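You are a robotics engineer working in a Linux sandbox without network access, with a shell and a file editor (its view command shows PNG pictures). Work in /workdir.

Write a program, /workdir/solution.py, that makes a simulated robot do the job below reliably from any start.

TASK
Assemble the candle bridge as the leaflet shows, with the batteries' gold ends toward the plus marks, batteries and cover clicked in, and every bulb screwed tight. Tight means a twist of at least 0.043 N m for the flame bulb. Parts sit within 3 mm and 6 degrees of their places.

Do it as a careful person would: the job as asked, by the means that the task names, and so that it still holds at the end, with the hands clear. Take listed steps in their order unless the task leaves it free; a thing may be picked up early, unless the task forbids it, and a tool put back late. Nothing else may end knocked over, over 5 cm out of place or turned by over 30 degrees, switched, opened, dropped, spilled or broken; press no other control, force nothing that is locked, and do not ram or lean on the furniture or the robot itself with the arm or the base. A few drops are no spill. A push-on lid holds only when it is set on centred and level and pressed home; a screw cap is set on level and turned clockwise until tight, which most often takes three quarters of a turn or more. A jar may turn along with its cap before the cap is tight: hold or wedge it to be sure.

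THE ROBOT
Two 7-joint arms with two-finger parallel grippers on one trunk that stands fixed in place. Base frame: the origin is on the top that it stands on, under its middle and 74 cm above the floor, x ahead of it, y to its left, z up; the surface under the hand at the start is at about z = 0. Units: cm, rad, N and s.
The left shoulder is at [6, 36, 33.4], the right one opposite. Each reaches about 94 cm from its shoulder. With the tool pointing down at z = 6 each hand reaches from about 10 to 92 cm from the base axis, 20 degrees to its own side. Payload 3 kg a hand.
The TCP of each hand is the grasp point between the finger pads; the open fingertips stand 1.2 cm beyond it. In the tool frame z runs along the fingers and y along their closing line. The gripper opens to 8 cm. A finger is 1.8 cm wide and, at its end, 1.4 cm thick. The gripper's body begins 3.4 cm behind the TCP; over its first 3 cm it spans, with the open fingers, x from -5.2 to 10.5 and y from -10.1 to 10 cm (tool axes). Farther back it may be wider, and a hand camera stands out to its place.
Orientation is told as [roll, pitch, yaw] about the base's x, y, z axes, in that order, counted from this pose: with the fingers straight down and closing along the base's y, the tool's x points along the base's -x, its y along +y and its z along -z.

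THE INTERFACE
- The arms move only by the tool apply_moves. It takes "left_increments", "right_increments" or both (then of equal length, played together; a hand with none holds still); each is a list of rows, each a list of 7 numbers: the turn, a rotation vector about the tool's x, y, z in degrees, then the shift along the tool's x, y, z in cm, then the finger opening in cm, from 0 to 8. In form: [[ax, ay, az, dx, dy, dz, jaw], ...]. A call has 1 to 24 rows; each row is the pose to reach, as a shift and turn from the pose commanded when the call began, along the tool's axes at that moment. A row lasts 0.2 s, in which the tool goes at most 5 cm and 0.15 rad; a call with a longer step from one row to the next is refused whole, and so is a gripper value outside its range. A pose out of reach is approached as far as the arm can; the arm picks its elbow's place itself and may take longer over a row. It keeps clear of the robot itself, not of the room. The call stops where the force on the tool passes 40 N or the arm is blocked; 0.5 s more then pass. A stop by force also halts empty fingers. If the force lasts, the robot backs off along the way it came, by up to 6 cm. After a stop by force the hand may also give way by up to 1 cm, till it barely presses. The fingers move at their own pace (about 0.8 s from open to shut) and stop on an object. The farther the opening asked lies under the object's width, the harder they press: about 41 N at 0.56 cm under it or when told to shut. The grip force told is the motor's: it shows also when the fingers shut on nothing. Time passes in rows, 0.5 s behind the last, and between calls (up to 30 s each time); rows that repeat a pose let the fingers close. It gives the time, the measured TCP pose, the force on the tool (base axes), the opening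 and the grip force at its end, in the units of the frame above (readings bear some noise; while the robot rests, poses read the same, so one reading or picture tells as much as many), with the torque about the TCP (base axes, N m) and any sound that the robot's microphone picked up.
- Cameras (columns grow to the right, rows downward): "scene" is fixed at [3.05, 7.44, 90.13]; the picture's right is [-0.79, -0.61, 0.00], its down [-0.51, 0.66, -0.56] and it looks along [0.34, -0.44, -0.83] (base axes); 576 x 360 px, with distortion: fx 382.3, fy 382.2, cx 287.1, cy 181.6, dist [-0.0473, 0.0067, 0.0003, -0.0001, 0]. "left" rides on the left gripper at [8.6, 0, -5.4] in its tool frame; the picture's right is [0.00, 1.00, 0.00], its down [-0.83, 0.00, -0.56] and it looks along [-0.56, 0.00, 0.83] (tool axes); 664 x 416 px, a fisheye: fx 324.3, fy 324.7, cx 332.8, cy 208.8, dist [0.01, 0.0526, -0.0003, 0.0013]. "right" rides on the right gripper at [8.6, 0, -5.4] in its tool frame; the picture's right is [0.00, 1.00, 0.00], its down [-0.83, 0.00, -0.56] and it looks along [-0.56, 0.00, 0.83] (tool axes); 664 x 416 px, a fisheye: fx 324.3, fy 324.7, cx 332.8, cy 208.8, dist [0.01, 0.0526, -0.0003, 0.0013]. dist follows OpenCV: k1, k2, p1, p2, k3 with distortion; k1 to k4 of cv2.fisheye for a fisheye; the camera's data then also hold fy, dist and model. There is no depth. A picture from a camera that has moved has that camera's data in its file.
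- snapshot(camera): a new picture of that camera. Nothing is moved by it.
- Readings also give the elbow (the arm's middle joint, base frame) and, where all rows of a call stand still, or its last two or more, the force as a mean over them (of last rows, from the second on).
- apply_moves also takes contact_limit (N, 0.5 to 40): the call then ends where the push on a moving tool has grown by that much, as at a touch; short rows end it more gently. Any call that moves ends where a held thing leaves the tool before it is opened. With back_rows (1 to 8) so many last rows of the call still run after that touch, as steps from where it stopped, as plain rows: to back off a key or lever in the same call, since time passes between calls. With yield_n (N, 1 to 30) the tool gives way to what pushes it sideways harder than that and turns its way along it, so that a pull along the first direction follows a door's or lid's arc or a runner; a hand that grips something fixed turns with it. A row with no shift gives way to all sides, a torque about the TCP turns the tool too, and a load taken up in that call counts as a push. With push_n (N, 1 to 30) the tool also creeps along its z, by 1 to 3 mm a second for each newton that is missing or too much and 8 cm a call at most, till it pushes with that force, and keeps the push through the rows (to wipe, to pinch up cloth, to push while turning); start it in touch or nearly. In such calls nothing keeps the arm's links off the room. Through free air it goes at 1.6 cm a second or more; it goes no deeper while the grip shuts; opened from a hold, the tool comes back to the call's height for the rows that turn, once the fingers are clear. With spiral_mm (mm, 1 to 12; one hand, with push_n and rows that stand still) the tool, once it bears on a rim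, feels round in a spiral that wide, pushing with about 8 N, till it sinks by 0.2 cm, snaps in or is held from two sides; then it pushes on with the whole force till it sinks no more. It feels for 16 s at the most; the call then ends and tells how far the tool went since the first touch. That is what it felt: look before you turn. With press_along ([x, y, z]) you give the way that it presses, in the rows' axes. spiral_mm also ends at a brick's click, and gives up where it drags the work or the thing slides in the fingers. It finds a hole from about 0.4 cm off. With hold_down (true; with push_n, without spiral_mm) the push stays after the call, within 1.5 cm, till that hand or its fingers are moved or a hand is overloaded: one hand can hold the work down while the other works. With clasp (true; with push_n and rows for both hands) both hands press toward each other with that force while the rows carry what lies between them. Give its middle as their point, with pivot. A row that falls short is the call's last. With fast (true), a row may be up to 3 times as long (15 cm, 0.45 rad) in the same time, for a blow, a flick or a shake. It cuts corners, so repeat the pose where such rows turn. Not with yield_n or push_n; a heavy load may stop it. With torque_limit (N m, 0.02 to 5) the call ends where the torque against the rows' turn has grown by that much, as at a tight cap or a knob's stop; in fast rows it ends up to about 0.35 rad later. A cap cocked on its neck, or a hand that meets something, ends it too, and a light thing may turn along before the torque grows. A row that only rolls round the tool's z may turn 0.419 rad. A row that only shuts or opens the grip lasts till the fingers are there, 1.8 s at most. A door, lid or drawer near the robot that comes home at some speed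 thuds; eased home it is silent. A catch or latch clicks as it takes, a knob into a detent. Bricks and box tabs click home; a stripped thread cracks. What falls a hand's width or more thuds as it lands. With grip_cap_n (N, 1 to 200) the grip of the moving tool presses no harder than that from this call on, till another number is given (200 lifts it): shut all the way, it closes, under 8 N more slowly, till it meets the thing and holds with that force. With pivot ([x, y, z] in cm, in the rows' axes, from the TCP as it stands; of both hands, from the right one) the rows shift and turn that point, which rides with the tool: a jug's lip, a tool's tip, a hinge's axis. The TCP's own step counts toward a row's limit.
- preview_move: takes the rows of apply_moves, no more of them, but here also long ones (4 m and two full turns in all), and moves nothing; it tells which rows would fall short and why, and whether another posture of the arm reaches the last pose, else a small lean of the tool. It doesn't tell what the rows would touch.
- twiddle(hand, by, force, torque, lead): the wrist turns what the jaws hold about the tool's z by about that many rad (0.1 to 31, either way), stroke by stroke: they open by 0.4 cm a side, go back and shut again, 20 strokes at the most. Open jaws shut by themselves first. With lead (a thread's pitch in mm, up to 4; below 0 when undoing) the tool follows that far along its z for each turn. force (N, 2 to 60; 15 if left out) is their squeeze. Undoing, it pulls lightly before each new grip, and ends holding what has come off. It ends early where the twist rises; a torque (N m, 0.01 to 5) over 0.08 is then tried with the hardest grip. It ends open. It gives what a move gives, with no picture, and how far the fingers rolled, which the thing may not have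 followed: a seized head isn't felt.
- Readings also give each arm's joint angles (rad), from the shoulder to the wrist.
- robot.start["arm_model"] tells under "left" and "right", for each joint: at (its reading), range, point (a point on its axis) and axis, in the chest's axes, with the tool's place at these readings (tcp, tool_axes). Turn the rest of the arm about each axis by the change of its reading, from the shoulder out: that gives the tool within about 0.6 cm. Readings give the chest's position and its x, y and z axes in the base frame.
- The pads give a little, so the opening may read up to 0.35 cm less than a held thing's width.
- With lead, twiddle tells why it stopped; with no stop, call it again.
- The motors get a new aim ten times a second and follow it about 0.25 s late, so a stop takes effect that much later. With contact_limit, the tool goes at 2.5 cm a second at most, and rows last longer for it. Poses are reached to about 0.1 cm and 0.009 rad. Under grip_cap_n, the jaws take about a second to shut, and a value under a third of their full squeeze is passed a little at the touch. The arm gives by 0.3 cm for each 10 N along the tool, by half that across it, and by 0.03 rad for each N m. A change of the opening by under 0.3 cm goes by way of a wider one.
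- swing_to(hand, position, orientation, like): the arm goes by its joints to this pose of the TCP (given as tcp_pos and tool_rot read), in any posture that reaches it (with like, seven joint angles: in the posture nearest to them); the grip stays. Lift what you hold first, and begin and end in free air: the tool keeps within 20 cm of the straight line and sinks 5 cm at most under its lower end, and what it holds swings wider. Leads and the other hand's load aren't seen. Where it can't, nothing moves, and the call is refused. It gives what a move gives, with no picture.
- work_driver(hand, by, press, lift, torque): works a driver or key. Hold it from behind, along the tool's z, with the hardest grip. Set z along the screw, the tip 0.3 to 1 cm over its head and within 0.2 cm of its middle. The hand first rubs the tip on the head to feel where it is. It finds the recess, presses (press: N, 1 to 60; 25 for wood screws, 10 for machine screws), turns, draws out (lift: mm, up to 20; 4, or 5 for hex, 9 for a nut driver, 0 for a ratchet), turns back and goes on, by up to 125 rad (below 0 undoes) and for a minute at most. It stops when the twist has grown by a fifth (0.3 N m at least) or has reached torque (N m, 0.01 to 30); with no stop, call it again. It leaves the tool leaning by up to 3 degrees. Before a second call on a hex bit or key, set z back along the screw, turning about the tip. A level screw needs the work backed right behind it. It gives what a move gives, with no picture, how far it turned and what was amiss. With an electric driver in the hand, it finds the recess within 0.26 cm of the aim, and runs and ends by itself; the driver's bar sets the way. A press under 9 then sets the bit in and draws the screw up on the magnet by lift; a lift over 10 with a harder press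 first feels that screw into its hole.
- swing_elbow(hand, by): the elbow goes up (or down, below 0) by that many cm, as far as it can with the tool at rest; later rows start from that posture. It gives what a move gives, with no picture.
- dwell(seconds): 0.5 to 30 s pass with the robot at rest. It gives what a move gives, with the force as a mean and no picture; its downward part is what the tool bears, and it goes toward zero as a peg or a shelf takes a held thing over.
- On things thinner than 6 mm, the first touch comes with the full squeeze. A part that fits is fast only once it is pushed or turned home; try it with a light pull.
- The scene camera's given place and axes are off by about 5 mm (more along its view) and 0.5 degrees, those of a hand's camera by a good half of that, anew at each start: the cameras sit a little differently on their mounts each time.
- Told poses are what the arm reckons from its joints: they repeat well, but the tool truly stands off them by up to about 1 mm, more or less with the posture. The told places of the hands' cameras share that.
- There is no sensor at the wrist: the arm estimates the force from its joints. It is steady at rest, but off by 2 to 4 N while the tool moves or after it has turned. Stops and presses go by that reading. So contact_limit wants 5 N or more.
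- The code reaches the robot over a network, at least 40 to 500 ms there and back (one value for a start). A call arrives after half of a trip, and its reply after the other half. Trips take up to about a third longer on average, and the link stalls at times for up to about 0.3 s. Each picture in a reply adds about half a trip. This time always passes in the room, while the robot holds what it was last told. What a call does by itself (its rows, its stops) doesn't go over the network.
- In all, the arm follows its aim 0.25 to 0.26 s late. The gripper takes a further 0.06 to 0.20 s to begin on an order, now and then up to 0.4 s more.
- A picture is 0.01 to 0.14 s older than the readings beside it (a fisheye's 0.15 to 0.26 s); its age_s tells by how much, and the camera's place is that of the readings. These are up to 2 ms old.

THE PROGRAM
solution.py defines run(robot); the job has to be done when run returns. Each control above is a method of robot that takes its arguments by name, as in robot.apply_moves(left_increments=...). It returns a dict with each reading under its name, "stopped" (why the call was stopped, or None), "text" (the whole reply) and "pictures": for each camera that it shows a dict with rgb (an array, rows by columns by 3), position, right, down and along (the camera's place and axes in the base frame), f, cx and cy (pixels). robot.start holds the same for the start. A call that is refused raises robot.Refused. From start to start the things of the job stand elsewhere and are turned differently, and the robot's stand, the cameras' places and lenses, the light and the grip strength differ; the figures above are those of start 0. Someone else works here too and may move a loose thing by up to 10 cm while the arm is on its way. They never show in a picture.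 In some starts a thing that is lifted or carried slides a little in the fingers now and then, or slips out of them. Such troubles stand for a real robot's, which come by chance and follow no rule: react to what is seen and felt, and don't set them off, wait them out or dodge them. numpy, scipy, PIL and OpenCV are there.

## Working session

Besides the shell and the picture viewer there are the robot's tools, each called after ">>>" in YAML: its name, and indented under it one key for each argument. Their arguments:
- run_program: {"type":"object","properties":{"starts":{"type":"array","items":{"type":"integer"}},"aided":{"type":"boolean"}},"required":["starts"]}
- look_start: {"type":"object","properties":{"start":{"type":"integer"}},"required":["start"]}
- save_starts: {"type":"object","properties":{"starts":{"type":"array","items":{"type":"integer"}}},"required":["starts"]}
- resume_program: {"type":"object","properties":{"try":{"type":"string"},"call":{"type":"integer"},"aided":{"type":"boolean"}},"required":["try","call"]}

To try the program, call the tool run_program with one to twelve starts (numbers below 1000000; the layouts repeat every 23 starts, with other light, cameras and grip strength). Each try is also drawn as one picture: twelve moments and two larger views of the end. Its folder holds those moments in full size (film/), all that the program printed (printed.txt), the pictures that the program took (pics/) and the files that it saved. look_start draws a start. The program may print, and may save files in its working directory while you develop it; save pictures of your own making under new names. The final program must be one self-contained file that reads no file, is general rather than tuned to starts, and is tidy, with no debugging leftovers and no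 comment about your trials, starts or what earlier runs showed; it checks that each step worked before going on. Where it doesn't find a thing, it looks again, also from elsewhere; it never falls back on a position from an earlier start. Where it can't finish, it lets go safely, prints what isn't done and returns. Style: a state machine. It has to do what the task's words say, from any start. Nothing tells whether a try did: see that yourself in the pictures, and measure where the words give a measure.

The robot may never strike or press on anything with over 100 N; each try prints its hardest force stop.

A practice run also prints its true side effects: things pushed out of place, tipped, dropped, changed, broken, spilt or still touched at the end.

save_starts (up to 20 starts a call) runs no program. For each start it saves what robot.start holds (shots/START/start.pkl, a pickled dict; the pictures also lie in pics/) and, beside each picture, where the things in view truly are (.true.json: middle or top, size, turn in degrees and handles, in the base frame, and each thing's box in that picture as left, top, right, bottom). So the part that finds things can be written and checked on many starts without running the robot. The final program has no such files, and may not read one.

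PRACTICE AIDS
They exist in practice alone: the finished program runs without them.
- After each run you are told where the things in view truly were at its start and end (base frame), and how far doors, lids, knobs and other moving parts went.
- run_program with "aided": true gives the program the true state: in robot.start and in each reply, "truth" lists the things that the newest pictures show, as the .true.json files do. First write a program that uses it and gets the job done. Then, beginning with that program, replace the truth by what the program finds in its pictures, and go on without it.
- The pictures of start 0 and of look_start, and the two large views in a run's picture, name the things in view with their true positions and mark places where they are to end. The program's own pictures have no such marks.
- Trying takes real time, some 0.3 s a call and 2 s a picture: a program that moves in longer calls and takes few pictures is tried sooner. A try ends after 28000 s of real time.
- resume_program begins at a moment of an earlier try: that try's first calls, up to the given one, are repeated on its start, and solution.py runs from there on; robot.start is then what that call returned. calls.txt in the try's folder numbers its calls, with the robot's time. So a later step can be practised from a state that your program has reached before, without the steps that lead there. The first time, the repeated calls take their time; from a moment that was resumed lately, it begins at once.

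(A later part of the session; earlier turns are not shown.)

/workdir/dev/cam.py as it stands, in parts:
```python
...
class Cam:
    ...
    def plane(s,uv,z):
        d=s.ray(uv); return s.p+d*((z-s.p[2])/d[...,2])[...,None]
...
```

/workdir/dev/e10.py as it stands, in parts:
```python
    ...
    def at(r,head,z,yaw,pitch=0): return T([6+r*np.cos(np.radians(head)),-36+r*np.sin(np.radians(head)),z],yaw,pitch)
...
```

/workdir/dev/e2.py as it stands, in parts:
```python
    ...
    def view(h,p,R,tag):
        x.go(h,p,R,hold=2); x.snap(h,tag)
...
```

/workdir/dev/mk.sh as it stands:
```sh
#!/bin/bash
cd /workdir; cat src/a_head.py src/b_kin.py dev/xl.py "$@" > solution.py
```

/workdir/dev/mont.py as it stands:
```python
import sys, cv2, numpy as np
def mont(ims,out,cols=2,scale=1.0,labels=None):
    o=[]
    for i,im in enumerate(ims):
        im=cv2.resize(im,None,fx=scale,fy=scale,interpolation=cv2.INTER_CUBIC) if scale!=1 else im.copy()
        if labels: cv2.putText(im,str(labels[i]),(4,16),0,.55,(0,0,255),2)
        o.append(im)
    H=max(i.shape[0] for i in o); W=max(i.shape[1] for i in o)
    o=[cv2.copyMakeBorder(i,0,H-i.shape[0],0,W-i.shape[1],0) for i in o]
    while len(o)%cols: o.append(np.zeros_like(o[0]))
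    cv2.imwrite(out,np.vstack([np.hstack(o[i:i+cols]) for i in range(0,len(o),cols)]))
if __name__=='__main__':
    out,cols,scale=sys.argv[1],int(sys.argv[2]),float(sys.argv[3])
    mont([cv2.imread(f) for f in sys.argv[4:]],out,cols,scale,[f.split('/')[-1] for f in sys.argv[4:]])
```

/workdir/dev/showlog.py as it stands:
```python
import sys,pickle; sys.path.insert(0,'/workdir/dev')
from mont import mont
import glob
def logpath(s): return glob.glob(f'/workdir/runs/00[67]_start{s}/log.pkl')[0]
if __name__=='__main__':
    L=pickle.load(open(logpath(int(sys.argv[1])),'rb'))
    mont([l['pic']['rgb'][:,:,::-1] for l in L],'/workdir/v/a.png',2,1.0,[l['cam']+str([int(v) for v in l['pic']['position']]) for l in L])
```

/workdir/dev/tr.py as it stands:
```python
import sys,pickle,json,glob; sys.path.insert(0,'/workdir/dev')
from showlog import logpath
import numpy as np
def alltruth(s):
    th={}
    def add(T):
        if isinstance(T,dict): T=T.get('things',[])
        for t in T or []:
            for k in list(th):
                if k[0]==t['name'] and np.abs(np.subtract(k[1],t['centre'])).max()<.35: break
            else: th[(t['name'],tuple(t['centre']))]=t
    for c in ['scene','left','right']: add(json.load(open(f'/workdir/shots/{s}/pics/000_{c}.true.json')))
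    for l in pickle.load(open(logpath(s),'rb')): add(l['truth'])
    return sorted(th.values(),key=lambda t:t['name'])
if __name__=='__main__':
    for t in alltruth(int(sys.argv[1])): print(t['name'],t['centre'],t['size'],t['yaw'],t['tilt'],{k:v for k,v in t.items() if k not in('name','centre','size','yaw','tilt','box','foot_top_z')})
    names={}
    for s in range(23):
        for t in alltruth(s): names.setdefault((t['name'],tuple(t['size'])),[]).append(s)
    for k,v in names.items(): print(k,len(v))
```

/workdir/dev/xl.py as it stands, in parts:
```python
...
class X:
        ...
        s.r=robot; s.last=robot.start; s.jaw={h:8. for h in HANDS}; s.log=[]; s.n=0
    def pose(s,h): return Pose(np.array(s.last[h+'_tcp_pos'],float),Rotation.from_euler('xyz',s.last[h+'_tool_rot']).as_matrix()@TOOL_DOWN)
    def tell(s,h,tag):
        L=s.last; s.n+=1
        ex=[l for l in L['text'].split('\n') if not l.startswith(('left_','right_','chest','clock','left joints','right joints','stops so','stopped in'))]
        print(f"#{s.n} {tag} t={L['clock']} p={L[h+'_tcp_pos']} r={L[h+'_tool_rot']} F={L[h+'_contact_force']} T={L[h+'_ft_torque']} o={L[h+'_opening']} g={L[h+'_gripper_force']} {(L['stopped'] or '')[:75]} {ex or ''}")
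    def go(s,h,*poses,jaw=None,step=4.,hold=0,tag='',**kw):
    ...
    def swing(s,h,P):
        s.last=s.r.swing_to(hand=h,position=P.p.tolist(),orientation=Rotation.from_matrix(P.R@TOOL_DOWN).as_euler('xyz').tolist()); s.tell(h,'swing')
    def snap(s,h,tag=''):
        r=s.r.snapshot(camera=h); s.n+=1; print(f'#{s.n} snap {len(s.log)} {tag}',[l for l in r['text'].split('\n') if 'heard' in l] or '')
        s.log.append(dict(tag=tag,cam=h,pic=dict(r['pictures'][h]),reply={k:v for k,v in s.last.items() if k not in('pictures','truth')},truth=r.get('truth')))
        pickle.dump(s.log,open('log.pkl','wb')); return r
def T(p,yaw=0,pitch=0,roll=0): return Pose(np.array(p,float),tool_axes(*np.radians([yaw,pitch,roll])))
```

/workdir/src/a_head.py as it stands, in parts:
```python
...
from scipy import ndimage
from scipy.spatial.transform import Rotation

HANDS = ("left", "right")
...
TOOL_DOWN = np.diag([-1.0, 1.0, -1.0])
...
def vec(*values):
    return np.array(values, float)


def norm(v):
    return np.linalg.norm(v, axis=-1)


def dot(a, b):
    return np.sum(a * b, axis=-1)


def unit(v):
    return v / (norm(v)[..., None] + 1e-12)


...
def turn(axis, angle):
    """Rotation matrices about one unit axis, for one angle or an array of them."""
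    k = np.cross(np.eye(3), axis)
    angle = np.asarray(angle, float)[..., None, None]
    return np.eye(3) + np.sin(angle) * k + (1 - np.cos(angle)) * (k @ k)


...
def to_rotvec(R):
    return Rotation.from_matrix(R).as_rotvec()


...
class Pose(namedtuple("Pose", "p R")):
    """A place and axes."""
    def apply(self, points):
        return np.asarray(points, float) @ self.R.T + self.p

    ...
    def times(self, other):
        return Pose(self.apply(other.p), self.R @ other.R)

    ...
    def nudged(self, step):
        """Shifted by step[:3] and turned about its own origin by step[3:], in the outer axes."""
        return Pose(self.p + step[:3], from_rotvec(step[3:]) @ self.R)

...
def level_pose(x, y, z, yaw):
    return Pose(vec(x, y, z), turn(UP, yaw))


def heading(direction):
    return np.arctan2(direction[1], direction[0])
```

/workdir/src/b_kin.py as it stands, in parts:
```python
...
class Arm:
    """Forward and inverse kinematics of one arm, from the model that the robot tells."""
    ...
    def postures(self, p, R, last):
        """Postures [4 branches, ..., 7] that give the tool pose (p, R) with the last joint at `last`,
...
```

View /workdir/v/a.png

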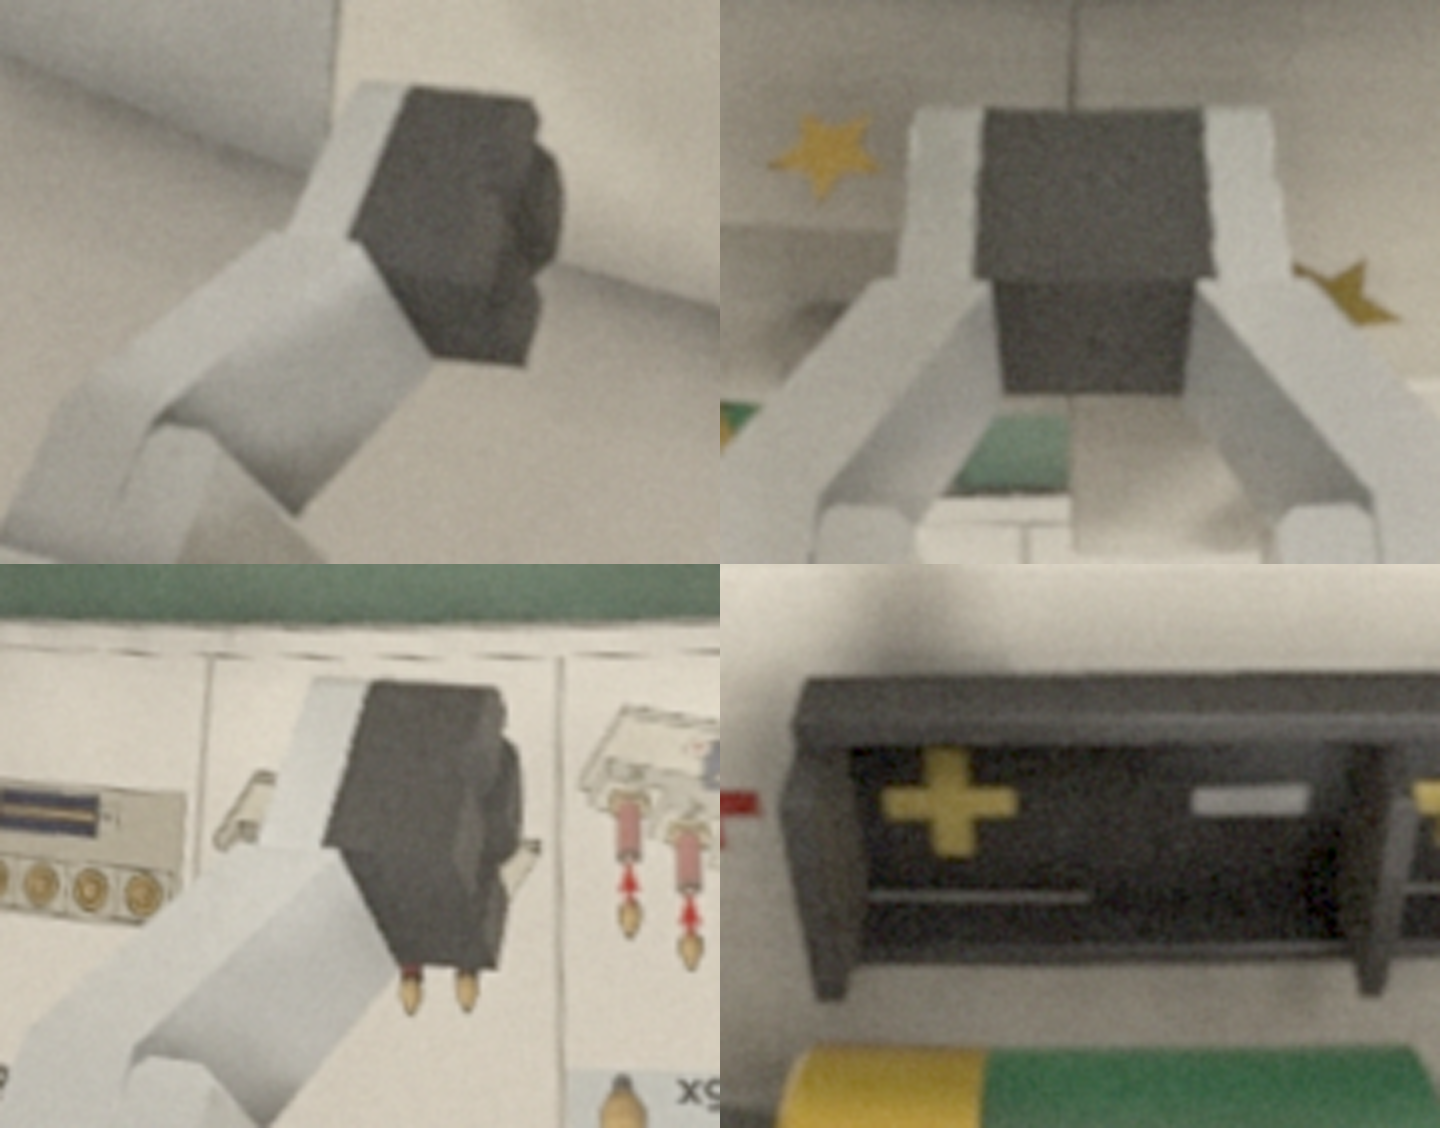

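```bash
cd /workdir && sed -i 's/^from scipy.spatial.transform import Rotation/from scipy.spatial import ConvexHull\nfrom scipy.spatial.transform import Rotation/' src/a_head.py && cat > src/c_shapes.py <<'E'


# ---------------------------------------------------------------- shapes

class Solid:
    """A convex body of one colour, with points along its edges and over its faces."""

    def __init__(self, corners, colour=None, spacing=0.5):
        corners = np.asarray(corners, float)
        hull = ConvexHull(corners)
        self.colour = colour
        self.corners = corners[hull.vertices]
        self.planes = np.unique(hull.equations.round(5) + 0.0, axis=0)
        normals = hull.equations[:, :3]
        edges = []
        for face, neighbours in enumerate(hull.neighbors):
            for other in neighbours[(neighbours > face) & (normals[neighbours] @ normals[face] < 0.9999)]:
                a, b = corners[np.intersect1d(hull.simplices[face], hull.simplices[other])]
                count = max(1, round(norm(b - a) / spacing))
                edges += [[a + (b - a) * (i + 0.5) / count, unit(b - a), normals[face], normals[other]]
                          for i in range(count)]
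        self.edges = np.array(edges)
        triangles = corners[hull.simplices]
        areas = norm(np.cross(triangles[:, 1] - triangles[:, 0], triangles[:, 2] - triangles[:, 0])) / 2
        count = int(areas.sum() / spacing ** 2) + 1
        faces = np.searchsorted(np.cumsum(areas), (np.arange(count) + 0.5) * areas.sum() / count)
        shares = np.random.default_rng(0).dirichlet([1, 1, 1], count)
        self.skin = np.stack([np.einsum("nk,nkj->nj", shares, triangles[faces]), normals[faces]], 1)

    def distance(self, points):
        """How far the points lie outside, at the least; below zero inside."""
        return (points @ self.planes[:, :3].T + self.planes[:, 3]).max(-1)

    def hides(self, points, eye, margin):
        """Whether the body, grown by the margin, stands between each point and the eye."""
        outside = points @ self.planes[:, :3].T + self.planes[:, 3] - margin
        rate = (eye - points) @ self.planes[:, :3].T + 1e-12
        crossing = -outside / rate
        return np.where(rate < 0, crossing, 0).max(-1) < np.where(rate > 0, crossing, 1).min(-1)


def box(xs, ys, zs, colour=None, spacing=0.5):
    return Solid(list(itertools.product(xs, ys, zs)), colour, spacing)


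def lathe(profile, colour=None, at=(0.0, 0.0), spacing=0.35, sides=24):
    """A round body along z, from pairs of height and radius."""
    angles = np.arange(sides) * 2 * np.pi / sides
    return Solid([[at[0] + r * np.cos(a), at[1] + r * np.sin(a), z] for z, r in profile for a in angles], colour, spacing)


def rod(radius, low, high, colour=None, **options):
    return lathe([(low, radius), (high, radius)], colour, **options)


class Kind:
    """The shape of a sort of thing, in its own frame; z is the axis of the round ones."""

    def __init__(self, name, solids, is_round=False):
        self.name, self.solids, self.is_round = name, solids, is_round
        self.corners = np.concatenate([solid.corners for solid in solids])
        self.radius = norm(self.corners).max()
        self.edges = np.concatenate([solid.edges for solid in solids])
        self.edge_colours = np.concatenate([[solid.colour or ""] * len(solid.edges) for solid in solids])
        self.skin = np.concatenate([solid.skin for solid in solids])
        self.skin_colours = np.concatenate([[solid.colour or ""] * len(solid.skin) for solid in solids])


class Thing:
    """One thing of a kind, at a pose."""

    def __init__(self, kind, pose):
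        self.kind, self.pose = kind, pose

    @property
    def axis(self):
        return self.pose.R[:, 2]

    @property
    def foot(self):
        return self.pose.apply(self.kind.corners)[:, 2].min()

    def distance(self, points, within=4.0):
        """Distance of the points from the thing, told only up to `within`."""
        local = self.pose.local(points)
        result = np.full(local.shape[:-1], within)
        near = np.all((local > self.kind.corners.min(0) - within) & (local < self.kind.corners.max(0) + within), -1)
        if near.any():
            result[near] = np.minimum(within, np.min([solid.distance(local[near]) for solid in self.kind.solids], 0))
        return result

    def hides(self, points, eye, margin=0.0):
        rays, middle = unit(points - eye), self.pose.p - eye
        near = norm(np.cross(rays, middle)) < self.kind.radius + margin
        hidden = np.zeros(len(points), bool)
        if near.any():
            local, eye = self.pose.local(points[near]), self.pose.local(eye)
            hidden[near] = np.any([solid.hides(local, eye, margin) for solid in self.kind.solids], 0)
        return hidden


# The bridge's frame: x toward the plus marks, y from the battery box toward the posts, z up from the table.
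POSTS = [vec(x, 3.5, 14.8 - 2.2 * abs(x) / 6) for x in (-12, 12, -6, 6, 0)]
POST_LENGTH = 7.0
BOX_Y = -3.5

BRIDGE = Kind("bridge", [
    box((-16, 16), (-6.5, 6.5), (0, 1.2), "white", 0.8),
    box((-5.8, 5.8), (BOX_Y - 1.6, BOX_Y + 1.6), (1.2, 2.2), "black"),
    *[box((x - 0.2, x + 0.2), (BOX_Y - 1.3, BOX_Y + 1.3), (2.2, 3.0), "black") for x in (-5.6, 0, 5.6)],
    *[box((x - 3, x + 3), (1, 6), (1.2, top - POST_LENGTH), "white", 0.8) for x, _, top in POSTS],
    *[rod(0.7, top - POST_LENGTH, top - 1.2, at=(x, y), spacing=0.7, sides=16) for x, y, top in POSTS],
    *[rod(0.7, top - 1.2, top, "gold", at=(x, y), spacing=0.5, sides=16) for x, y, top in POSTS]])
BATTERY = Kind("battery", [rod(1.3, -2.5, 1.0, "green"), rod(1.3, 1.0, 2.5, "gold")], True)
COVER = Kind("cover", [box((-6.2, 6.2), (-2, 2), (-1.55, 1.55), "blue"),
                       box((-6.0, 6.0), (-0.5, 0.5), (1.5, 1.58), "gold")])
RING = Kind("drip ring", [rod(2.0, -0.55, 0.55, "gold", sides=32), rod(0.87, -0.57, 0.57)], True)
SLEEVE = Kind("sleeve", [rod(1.1, -2.9, 2.9, "red"), rod(0.85, -2.92, 2.92)], True)
BULB = Kind("bulb", [lathe([(-1.6, 0.5), (-1.0, 0.88), (-0.3, 1.0), (0.5, 0.9), (1.5, 0.55), (2.6, 0.06)], "amber",
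                           spacing=0.3, sides=16),
                     rod(0.43, -2.6, -1.6, sides=12)], True)
E
cat > src/d_view.py <<'E'


# ---------------------------------------------------------------- pictures

# Hue (degrees) and saturation of each colour once the table's tint is taken out: none, full, full, none.
COLOURS = {
    "red": ((-16, -8, 9, 15), (0.35, 0.48, 1.0, 1.1)),
    "gold": ((37, 40.5, 60, 75), (0.2, 0.33, 1.0, 1.1)),
    "amber": ((33.5, 36, 40.5, 43), (0.25, 0.36, 0.6, 0.72)),
    "wood": ((20, 24, 35, 37), (0.18, 0.26, 0.7, 0.8)),
    "warm": ((-16, -8, 60, 75), (0.25, 0.38, 1.0, 1.1)),
    "green": ((115, 130, 156, 168), (0.25, 0.34, 1.0, 1.1)),
    "blue": ((222, 229, 245, 260), (0.12, 0.2, 1.0, 1.1)),
    "mat": ((95, 120, 165, 185), (0.08, 0.14, 1.0, 1.1)),
    "blue mat": ((200, 212, 240, 255), (0.12, 0.18, 1.0, 1.1)),
    "grey": ((-50, -45, 325, 330), (-0.2, -0.1, 0.14, 0.22)),
}
PAD_DEPTH = (-0.55, 1.2)
PAD_HALF_WIDTH = 0.88
PAD_BACK = 0.95


def ramp(values, corners):
    return np.interp(values, corners, (0, 1, 1, 0)).astype(np.float32)


def table_tint(rgb):
    """The colour of the bright, nearly grey surface that fills most of a picture."""
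    pixels = rgb[:int(0.67 * len(rgb)):4, ::4].reshape(-1, 3) + 1.0
    logs = np.log(pixels)
    tints = logs - logs.mean(1, keepdims=True)
    bright = (pixels.mean(1) >= np.median(pixels.mean(1))) & (pixels.max(1) < 250)
    tint = np.zeros(3)
    for width in (0.3, 0.08):
        alike = bright & (norm(tints - tint) < width)
        if alike.any():
            tint = np.median(tints[alike], 0)
    return tint


class Camera:
    """What has been learnt about a hand's camera: its tint, and how it sits off its told place."""

    def __init__(self):
        self.tints = []
        self.offset = Pose(np.zeros(3), np.eye(3))


class View:
    """A picture from a hand's fisheye camera."""

    def __init__(self, picture, camera, tool, opening):
        self.camera, self.tool, self.opening = camera, tool, opening
        self.rgb = picture["rgb"]
        u, _, vt = np.linalg.svd(np.array([picture["right"], picture["down"], picture["along"]]).T)
        self.told = Pose(vec(*picture["position"]), u @ vt)
        self.focal, self.centre = vec(picture["f"], picture["fy"]), vec(picture["cx"], picture["cy"])
        angles = np.linspace(0, 1.6, 800)
        self.lens = angles, angles * np.polyval([*picture["dist"][::-1], 1], angles ** 2)
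        self.smooth = cv2.GaussianBlur(self.rgb.astype(np.float32), (0, 0), 0.8)
        self.maps = {}

    @property
    def pose(self):
        return self.told.times(self.camera.offset)

    def project(self, points):
        q = self.pose.local(points)
        off_axis = norm(q[..., :2]) + 1e-9
        bent = np.interp(np.arctan2(off_axis, q[..., 2]), *self.lens)
        return q[..., :2] * (bent / off_axis)[..., None] * self.focal + self.centre

    def on_level(self, pixels, z):
        """Where the rays of the pixels meet a level plane."""
        m = (pixels - self.centre) / self.focal
        angle = np.interp(norm(m), *self.lens[::-1])[..., None]
        rays = np.concatenate([unit(m) * np.sin(angle), np.cos(angle)], -1) @ self.pose.R.T
        return self.pose.p + rays * (z - self.pose.p[2]) / np.minimum(rays[..., 2:], -0.05)

    def colour(self, name):
        """How much each pixel is of the named colour, from 0 to 1."""
        if name not in self.maps:
            self.maps[name] = self.paint(name)
        return self.maps[name]

    def paint(self, name):
        if name == "open":
            return self.past_fingers()
        if name == "hsv":
            hsv = cv2.cvtColor(self.smooth * np.exp(-np.median(self.camera.tints, 0)).astype(np.float32), cv2.COLOR_RGB2HSV)
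            hsv[..., 0] = (hsv[..., 0] + 40) % 360 - 40
            hsv[..., 2] /= np.percentile(hsv[::4, ::4, 2], 85)
            return hsv
        hue, saturation, value = np.moveaxis(self.colour("hsv"), -1, 0)
        if name == "glare":
            return ramp(self.smooth[..., :2].min(-1), (232, 246, 300, 301))
        if name == "black":
            return ramp(value, (-2, -1, 0.33, 0.48)) * ramp(saturation, (-2, -1, 0.14, 0.24))
        if name == "white":
            return ramp(value, (0.35, 0.5, 9, 10)) * self.colour("grey")
        hues, saturations = COLOURS[name]
        share = ramp(hue, hues) * ramp(saturation, saturations)
        return np.maximum(share, 0.8 * self.colour("glare")) if name in ("gold", "warm") else share

    def past_fingers(self):
        """1 where the picture shows the room, 0 where it shows the gripper."""
        height, width = self.rgb.shape[:2]
        mask = np.ones((height, width), np.uint8)
        for side, solid in itertools.product((1, -1), FINGER):
            corners = (solid.corners + vec(0, self.opening / 2, 0)) * vec(1, side, 1)
            cv2.fillConvexPoly(mask, cv2.convexHull(self.project(self.tool.apply(corners)).round().astype(np.int32)), 0)
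        palm = self.project(self.tool.apply([[2.0, y, -3.4] for y in np.linspace(-10, 10, 21)]))
        cv2.fillPoly(mask, [np.vstack([palm, [[width + 99, height + 99], [-99, height + 99]]]).astype(np.int32)], 0)
        return cv2.erode(mask, np.ones((7, 7), np.uint8), borderValue=0).astype(np.float32)

    @staticmethod
    def sample(image, pixels):
        flat = pixels.reshape(-1, 2).astype(np.float32)
        padded = np.pad(flat, ((0, -len(flat) % 512 or 512), (0, 0))).reshape(-1, 512, 2)
        values = cv2.remap(image, padded, None, cv2.INTER_LINEAR)
        return values.reshape(-1, *image.shape[2:])[:len(flat)].reshape(*pixels.shape[:-1], *image.shape[2:])

    def colour_at(self, name, points):
        return self.sample(self.colour(name), self.project(points))

    def colours_at(self, names, pixels):
        """Each row of pixels is looked up in its own colour."""
        shares = np.zeros(pixels.shape[:-1])
        for name in set(names) - {""}:
            shares[names == name] = self.sample(self.colour(name), pixels[names == name])
        return shares

    def shows(self, points, others=(), margin=0.1):
        visible = self.colour_at("open", points) > 0.5
        for other in others:
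            visible[visible] = ~other.hides(points[visible], self.pose.p, margin)
        return visible


# ---------------------------------------------------------------- fitting shapes to pictures

class Trace:
    """The contrast that a picture has across edges expected at `points`, up to `span` pixels either way."""

    def __init__(self, view, points, tangents, outward, colours, span):
        self.view, self.points = view, points
        pixels = view.project(points)
        slopes = (view.project(points[:, None] + 0.01 * np.eye(3)) - pixels[:, None]) / 0.01
        along = unit(np.einsum("nk,nkj->nj", tangents, slopes))
        normals = along[:, ::-1] * vec(1, -1)
        normals *= np.where(dot(np.einsum("nkj,nj->nk", slopes, normals), outward) < 0, -1, 1)[:, None]
        self.gains = np.einsum("nkj,nj->nk", slopes, normals)
        self.pixels, self.normals, self.span = pixels, normals, span
        offsets = np.arange(-span - 2, span + 2.1, 0.5)
        lines = pixels[:, None] + offsets[:, None] * normals[:, None]
        profile = sum(view.sample(view.smooth, lines + aside * along[:, None]) for aside in (-1, 0, 1)) / 3
        change = profile[:, 6:-2] - profile[:, 2:-6]
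        brightness = change.mean(-1, keepdims=True)
        slope = norm(0.6 * brightness + 1.5 * (change - brightness))
        contrast = slope / (profile[:, 4:-4].mean(-1) + 60)
        share = view.colours_at(colours, lines)
        self.drop = share[:, :-8] - share[:, 8:]
        self.strength = contrast / (contrast + 0.12) * (1 + 0.7 * self.drop)
        self.offsets = offsets[4:-4]
        before, middle, after = slope[:, :-2], slope[:, 1:-1], slope[:, 2:]
        self.peaks = np.where((middle > before) & (middle >= after), self.strength[:, 1:-1], 0)
        self.places = self.offsets[1:-1] + np.clip(0.25 * (before - after) / np.minimum(before - 2 * middle + after, -1e-6), -0.5, 0.5)

    def match(self, expected, window):
        """The place and strength of the best edge near each expected offset."""
        merit = self.peaks * np.exp(-0.5 * ((self.places - expected[:, None]) / window) ** 2)
        best = np.arange(len(merit)), merit.argmax(1)
        return self.places[best], np.where(merit[best] > 0.01, self.peaks[best], 0)

    def support(self, expected):
        """The mean strength at the expected offsets, for each row of them."""
        columns = np.clip(np.rint(2 * (expected + self.span)).astype(int), 0, len(self.offsets) - 1)
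        return self.strength[np.arange(len(self.points)), columns].mean(-1)


def trace(view, thing, others=(), span=4):
    """The edges that the view should show of the thing; None if there are too few."""
    eye = view.pose.p
    points, tangents, first, second = np.moveaxis(thing.kind.edges @ thing.pose.R.T, 1, 0)
    points = points + thing.pose.p
    toward = unit(eye - points)
    facing = dot(first, toward) > 0, dot(second, toward) > 0
    outline = facing[0] != facing[1]
    chosen = (outline | (facing[0] & (dot(first, second) < 0.5))) & (norm(np.cross(tangents, toward)) > 0.3)
    chosen[chosen] = view.shows(points[chosen], others)
    chosen[chosen] = ~thing.hides(points[chosen], eye, -0.03)
    if chosen.sum() < 8:
        return None
    colours = np.where(outline, thing.kind.edge_colours, "")
    return Trace(view, points[chosen], tangents[chosen], (first + second)[chosen], colours[chosen], span)


def motion_gains(found, about):
    """Pixels by which each edge moves for a shift (3 columns) and a turn about a point (3 more)."""
    return np.hstack([found.gains, np.cross(found.points - about, found.gains)])


def search(traces, gains, rounds=4, count=600):
    """The step, in units of its spread, that lays the edges on the most contrast."""
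    random = np.random.default_rng(0)
    best = np.zeros(gains[0].shape[1])
    weights = unit(np.array([len(found.points) for found in traces], float)) ** 2
    for width in 0.45 ** np.arange(rounds):
        steps = best + width * np.vstack([np.zeros_like(best), random.normal(size=(count, len(best)))])
        merit = sum(weight * found.support(steps @ gain.T) for weight, found, gain in zip(weights, traces, gains))
        best = steps[np.argmax(merit - 0.003 * dot(steps, steps))]
    return best


def solve(traces, gains, step, prior=0.0, windows=(2.5, 1.8, 1.3, 1.0)):
    """The least-squares step onto the nearest edges; `prior` is the step that is expected beforehand."""
    gain = np.vstack(gains)
    for window in windows:
        places, strengths = np.hstack([found.match(g @ step, window) for found, g in zip(traces, gains)])
        weights = 4 * strengths ** 2 / (1 + ((places - gain @ step) / (0.5 * window)) ** 2)
        step = np.linalg.solve(gain.T * weights @ gain + np.eye(len(step)), gain.T * weights @ places + prior)
    return step


def fit(thing, views, spread, others=(), span=8, rough=True):
    """Moves the thing onto its edges in the views; `spread` is how far it may be off in shift and turn."""
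    spread = vec(*spread)
    moved = np.zeros(6)
    for reach in ((span, 4) if rough else (4, 3)):
        traces = [found for found in (trace(view, thing, others, reach) for view in views) if found]
        if not traces:
            return False
        gains = [motion_gains(found, thing.pose.p) * spread for found in traces]
        step = solve(traces, gains, search(traces, gains) if rough else np.zeros(6), -moved)
        thing.pose = thing.pose.nudged(step * spread)
        moved, rough = moved + step, False
    return True
E
cat > src/c2_hand.py <<'E'

# One finger, with the face of its pad at y = 0.
FINGER = [box((-0.9, 0.9), (0, 1.45), (-0.55, 1.2)),
          Solid([[x, y, z] for x in (-1.0, 1.0) for y, z in ((0.9, -0.5), (1.5, -0.5), (1.9, -2.2), (2.7, -2.0))]),
          box((-1.05, 1.05), (0.8, 2.7), (-3.4, -2.0))]
E
cat > dev/lib.py <<'E'
import sys,glob,pickle,time,json; sys.path.insert(0,'/workdir/dev')
for f in sorted(glob.glob('/workdir/src/*.py'),key=lambda f:f.split('/')[-1].replace('_','0')): exec(compile(open(f).read(),f,'exec'))
from mont import mont
from showlog import logpath
from tr import alltruth
np.set_printoptions(precision=3,suppress=True,linewidth=170)
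def toolpose(r,h): return Pose(vec(*r[h+'_tcp_pos']),Rotation.from_euler('xyz',r[h+'_tool_rot']).as_matrix()@TOOL_DOWN)
def views(path,cams=None,tint=True):
    L=pickle.load(open(path,'rb')); cams=cams or {h:Camera() for h in HANDS}; V=[]
    for l in L:
        h=l['cam']; v=View(l['pic'],cams[h],toolpose(l['reply'],h),l['reply'][h+'_opening']); v.hand=h; v.tag=l.get('tag',''); V.append(v)
        if tint: cams[h].tints.append(table_tint(v.rgb))
    return V,cams
def draw(v,things,sc=2,others=(),crop=None,gam=.7):
    im=cv2.resize((255*(v.rgb[:,:,::-1]/255.)**gam).astype(np.uint8),None,fx=sc,fy=sc,interpolation=cv2.INTER_CUBIC)
    for t in things:
        f=t if isinstance(t,Trace) else trace(v,t,[o for o in others if o is not t],3)
        if not f: continue
        pl,st=f.match(np.zeros(len(f.points)),1.)
        for p,e,s in zip(f.pixels,pl,st): cv2.circle(im,tuple(np.round(((p+.5)*sc-.5)*8).astype(int).tolist()),8,(0,255,0) if abs(e)<.6 and s>.15 else (0,0,255),-1,cv2.LINE_AA,3)
    if crop: im=im[crop[1]*sc:crop[3]*sc,crop[0]*sc:crop[2]*sc]
    return im
E
cat > dev/t7.py <<'E'
exec(open('/workdir/dev/lib.py').read())
V,cams=views(logpath(20))
W,_=views('runs/009_start20/log.pkl',cams,False)
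b=Thing(BRIDGE,level_pose(33.3,-.1,0,np.radians(-95)))
ims=[]
for v in (W[4],W[9]):
    t=time.time(); fit(b,[v],(.3,.3,.3,.005,.005,.01),span=12); print(time.time()-t,b.pose.p,np.degrees(to_rotvec(b.pose.R)))
    im=draw(v,[b]); m=cv2.resize(v.colour('open'),None,fx=2,fy=2)<.5; im[m]=im[m]*.7+(60,0,0); ims.append(im)
mont(ims,'v/a.png',1)
E
python3 dev/t7.py
```

```text
0.45905375480651855 [33.033  0.138  0.025] [  0.437   0.156 -94.334]
0.28672003746032715 [33.102 -0.098  0.044] [  0.369  -0.198 -94.419]
```

View /workdir/v/a.png

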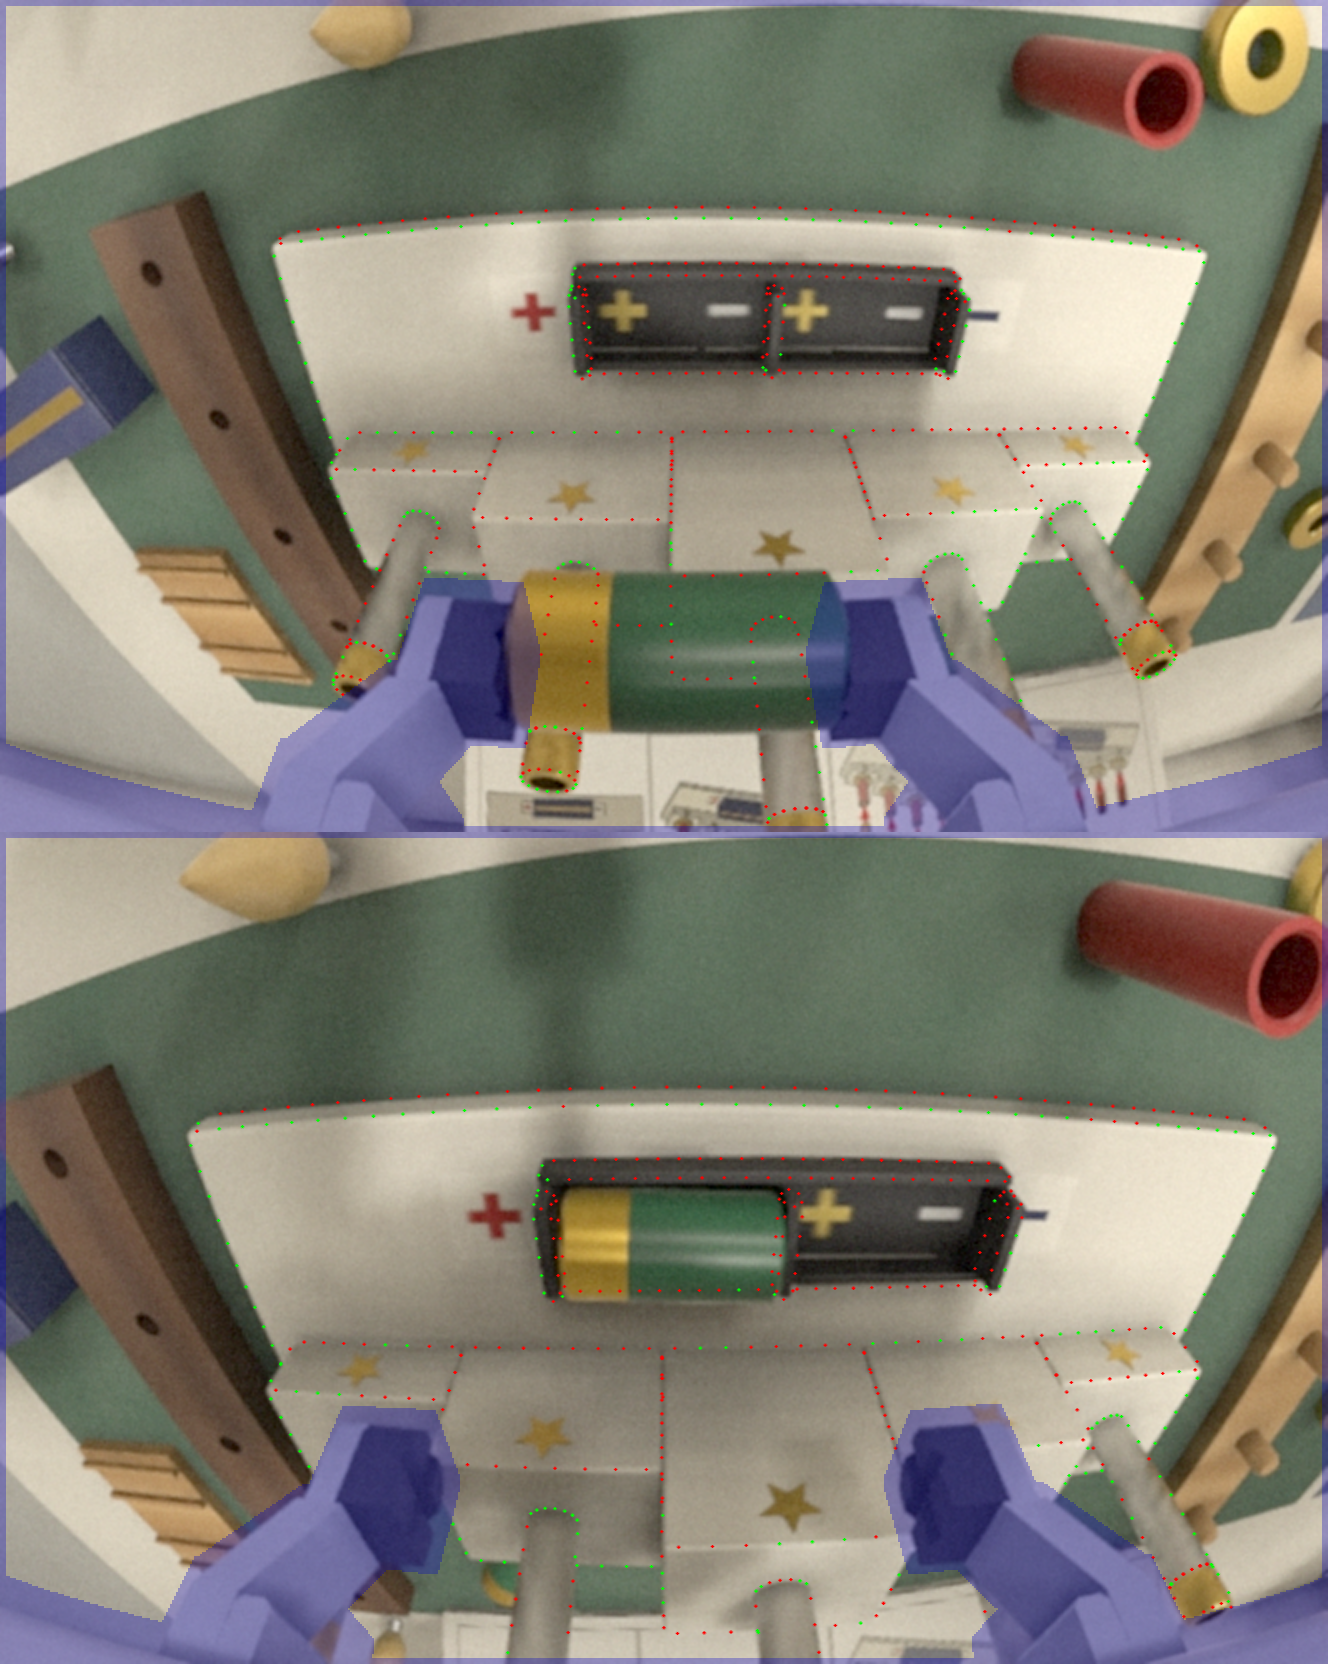

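```bash
cd /workdir && cat > dev/e11.py <<'E'
def run(robot):
    x=X(robot); b=[t for t in robot.start['truth'] if t['name']=='candle bridge'][0]; c=np.array(b['centre'][:2])
    park={'left':T([32,68,42],34),'right':T([32,-68,42],-34)}
    for h,o in (('left','right'),('right','left')):
        x.swing(o,park[o]); s=np.array([6,36 if h=='left' else -36]); y0=np.degrees(heading(c-s))
        P=T([*c,32],y0); ch=Pose(np.array(robot.start['chest position']),np.array(robot.start['chest axes']).T); a=Arm(robot.start['arm_model'][h],ch)
        Q,M=a.postures(P.p,P.R,np.array([0.])); i=np.argmin(np.where(M[:,0]>0,abs(Q[:,0,2])+abs(Q[:,0,4]),99))
        x.last=robot.swing_to(hand=h,position=P.p.tolist(),orientation=Rotation.from_matrix(P.R@TOOL_DOWN).as_euler('xyz').tolist(),like=Q[i,0].tolist())
        for z,ys,jaw in ((24,(-140,-70,0,70,140),8),(18,(105,35,-35,-105),None)):
            for k,y in enumerate(ys):
                x.go(h,T([*c,z],y0+y-(1 if y>0 else -1)*60),T([*c,z],y0+y),jaw=jaw or (0,3)[k%2],hold=4); x.snap(h,str(y))
        x.go(h,T([*c,32],y0),jaw=8)
E
sed -i 's/^cd \/workdir; cat .*/cd \/workdir; cat src\/a_head.py src\/b_kin.py dev\/xl.py "$@" > solution.py/' dev/mk.sh; dev/mk.sh dev/e11.py
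```

```text
(no output)
```

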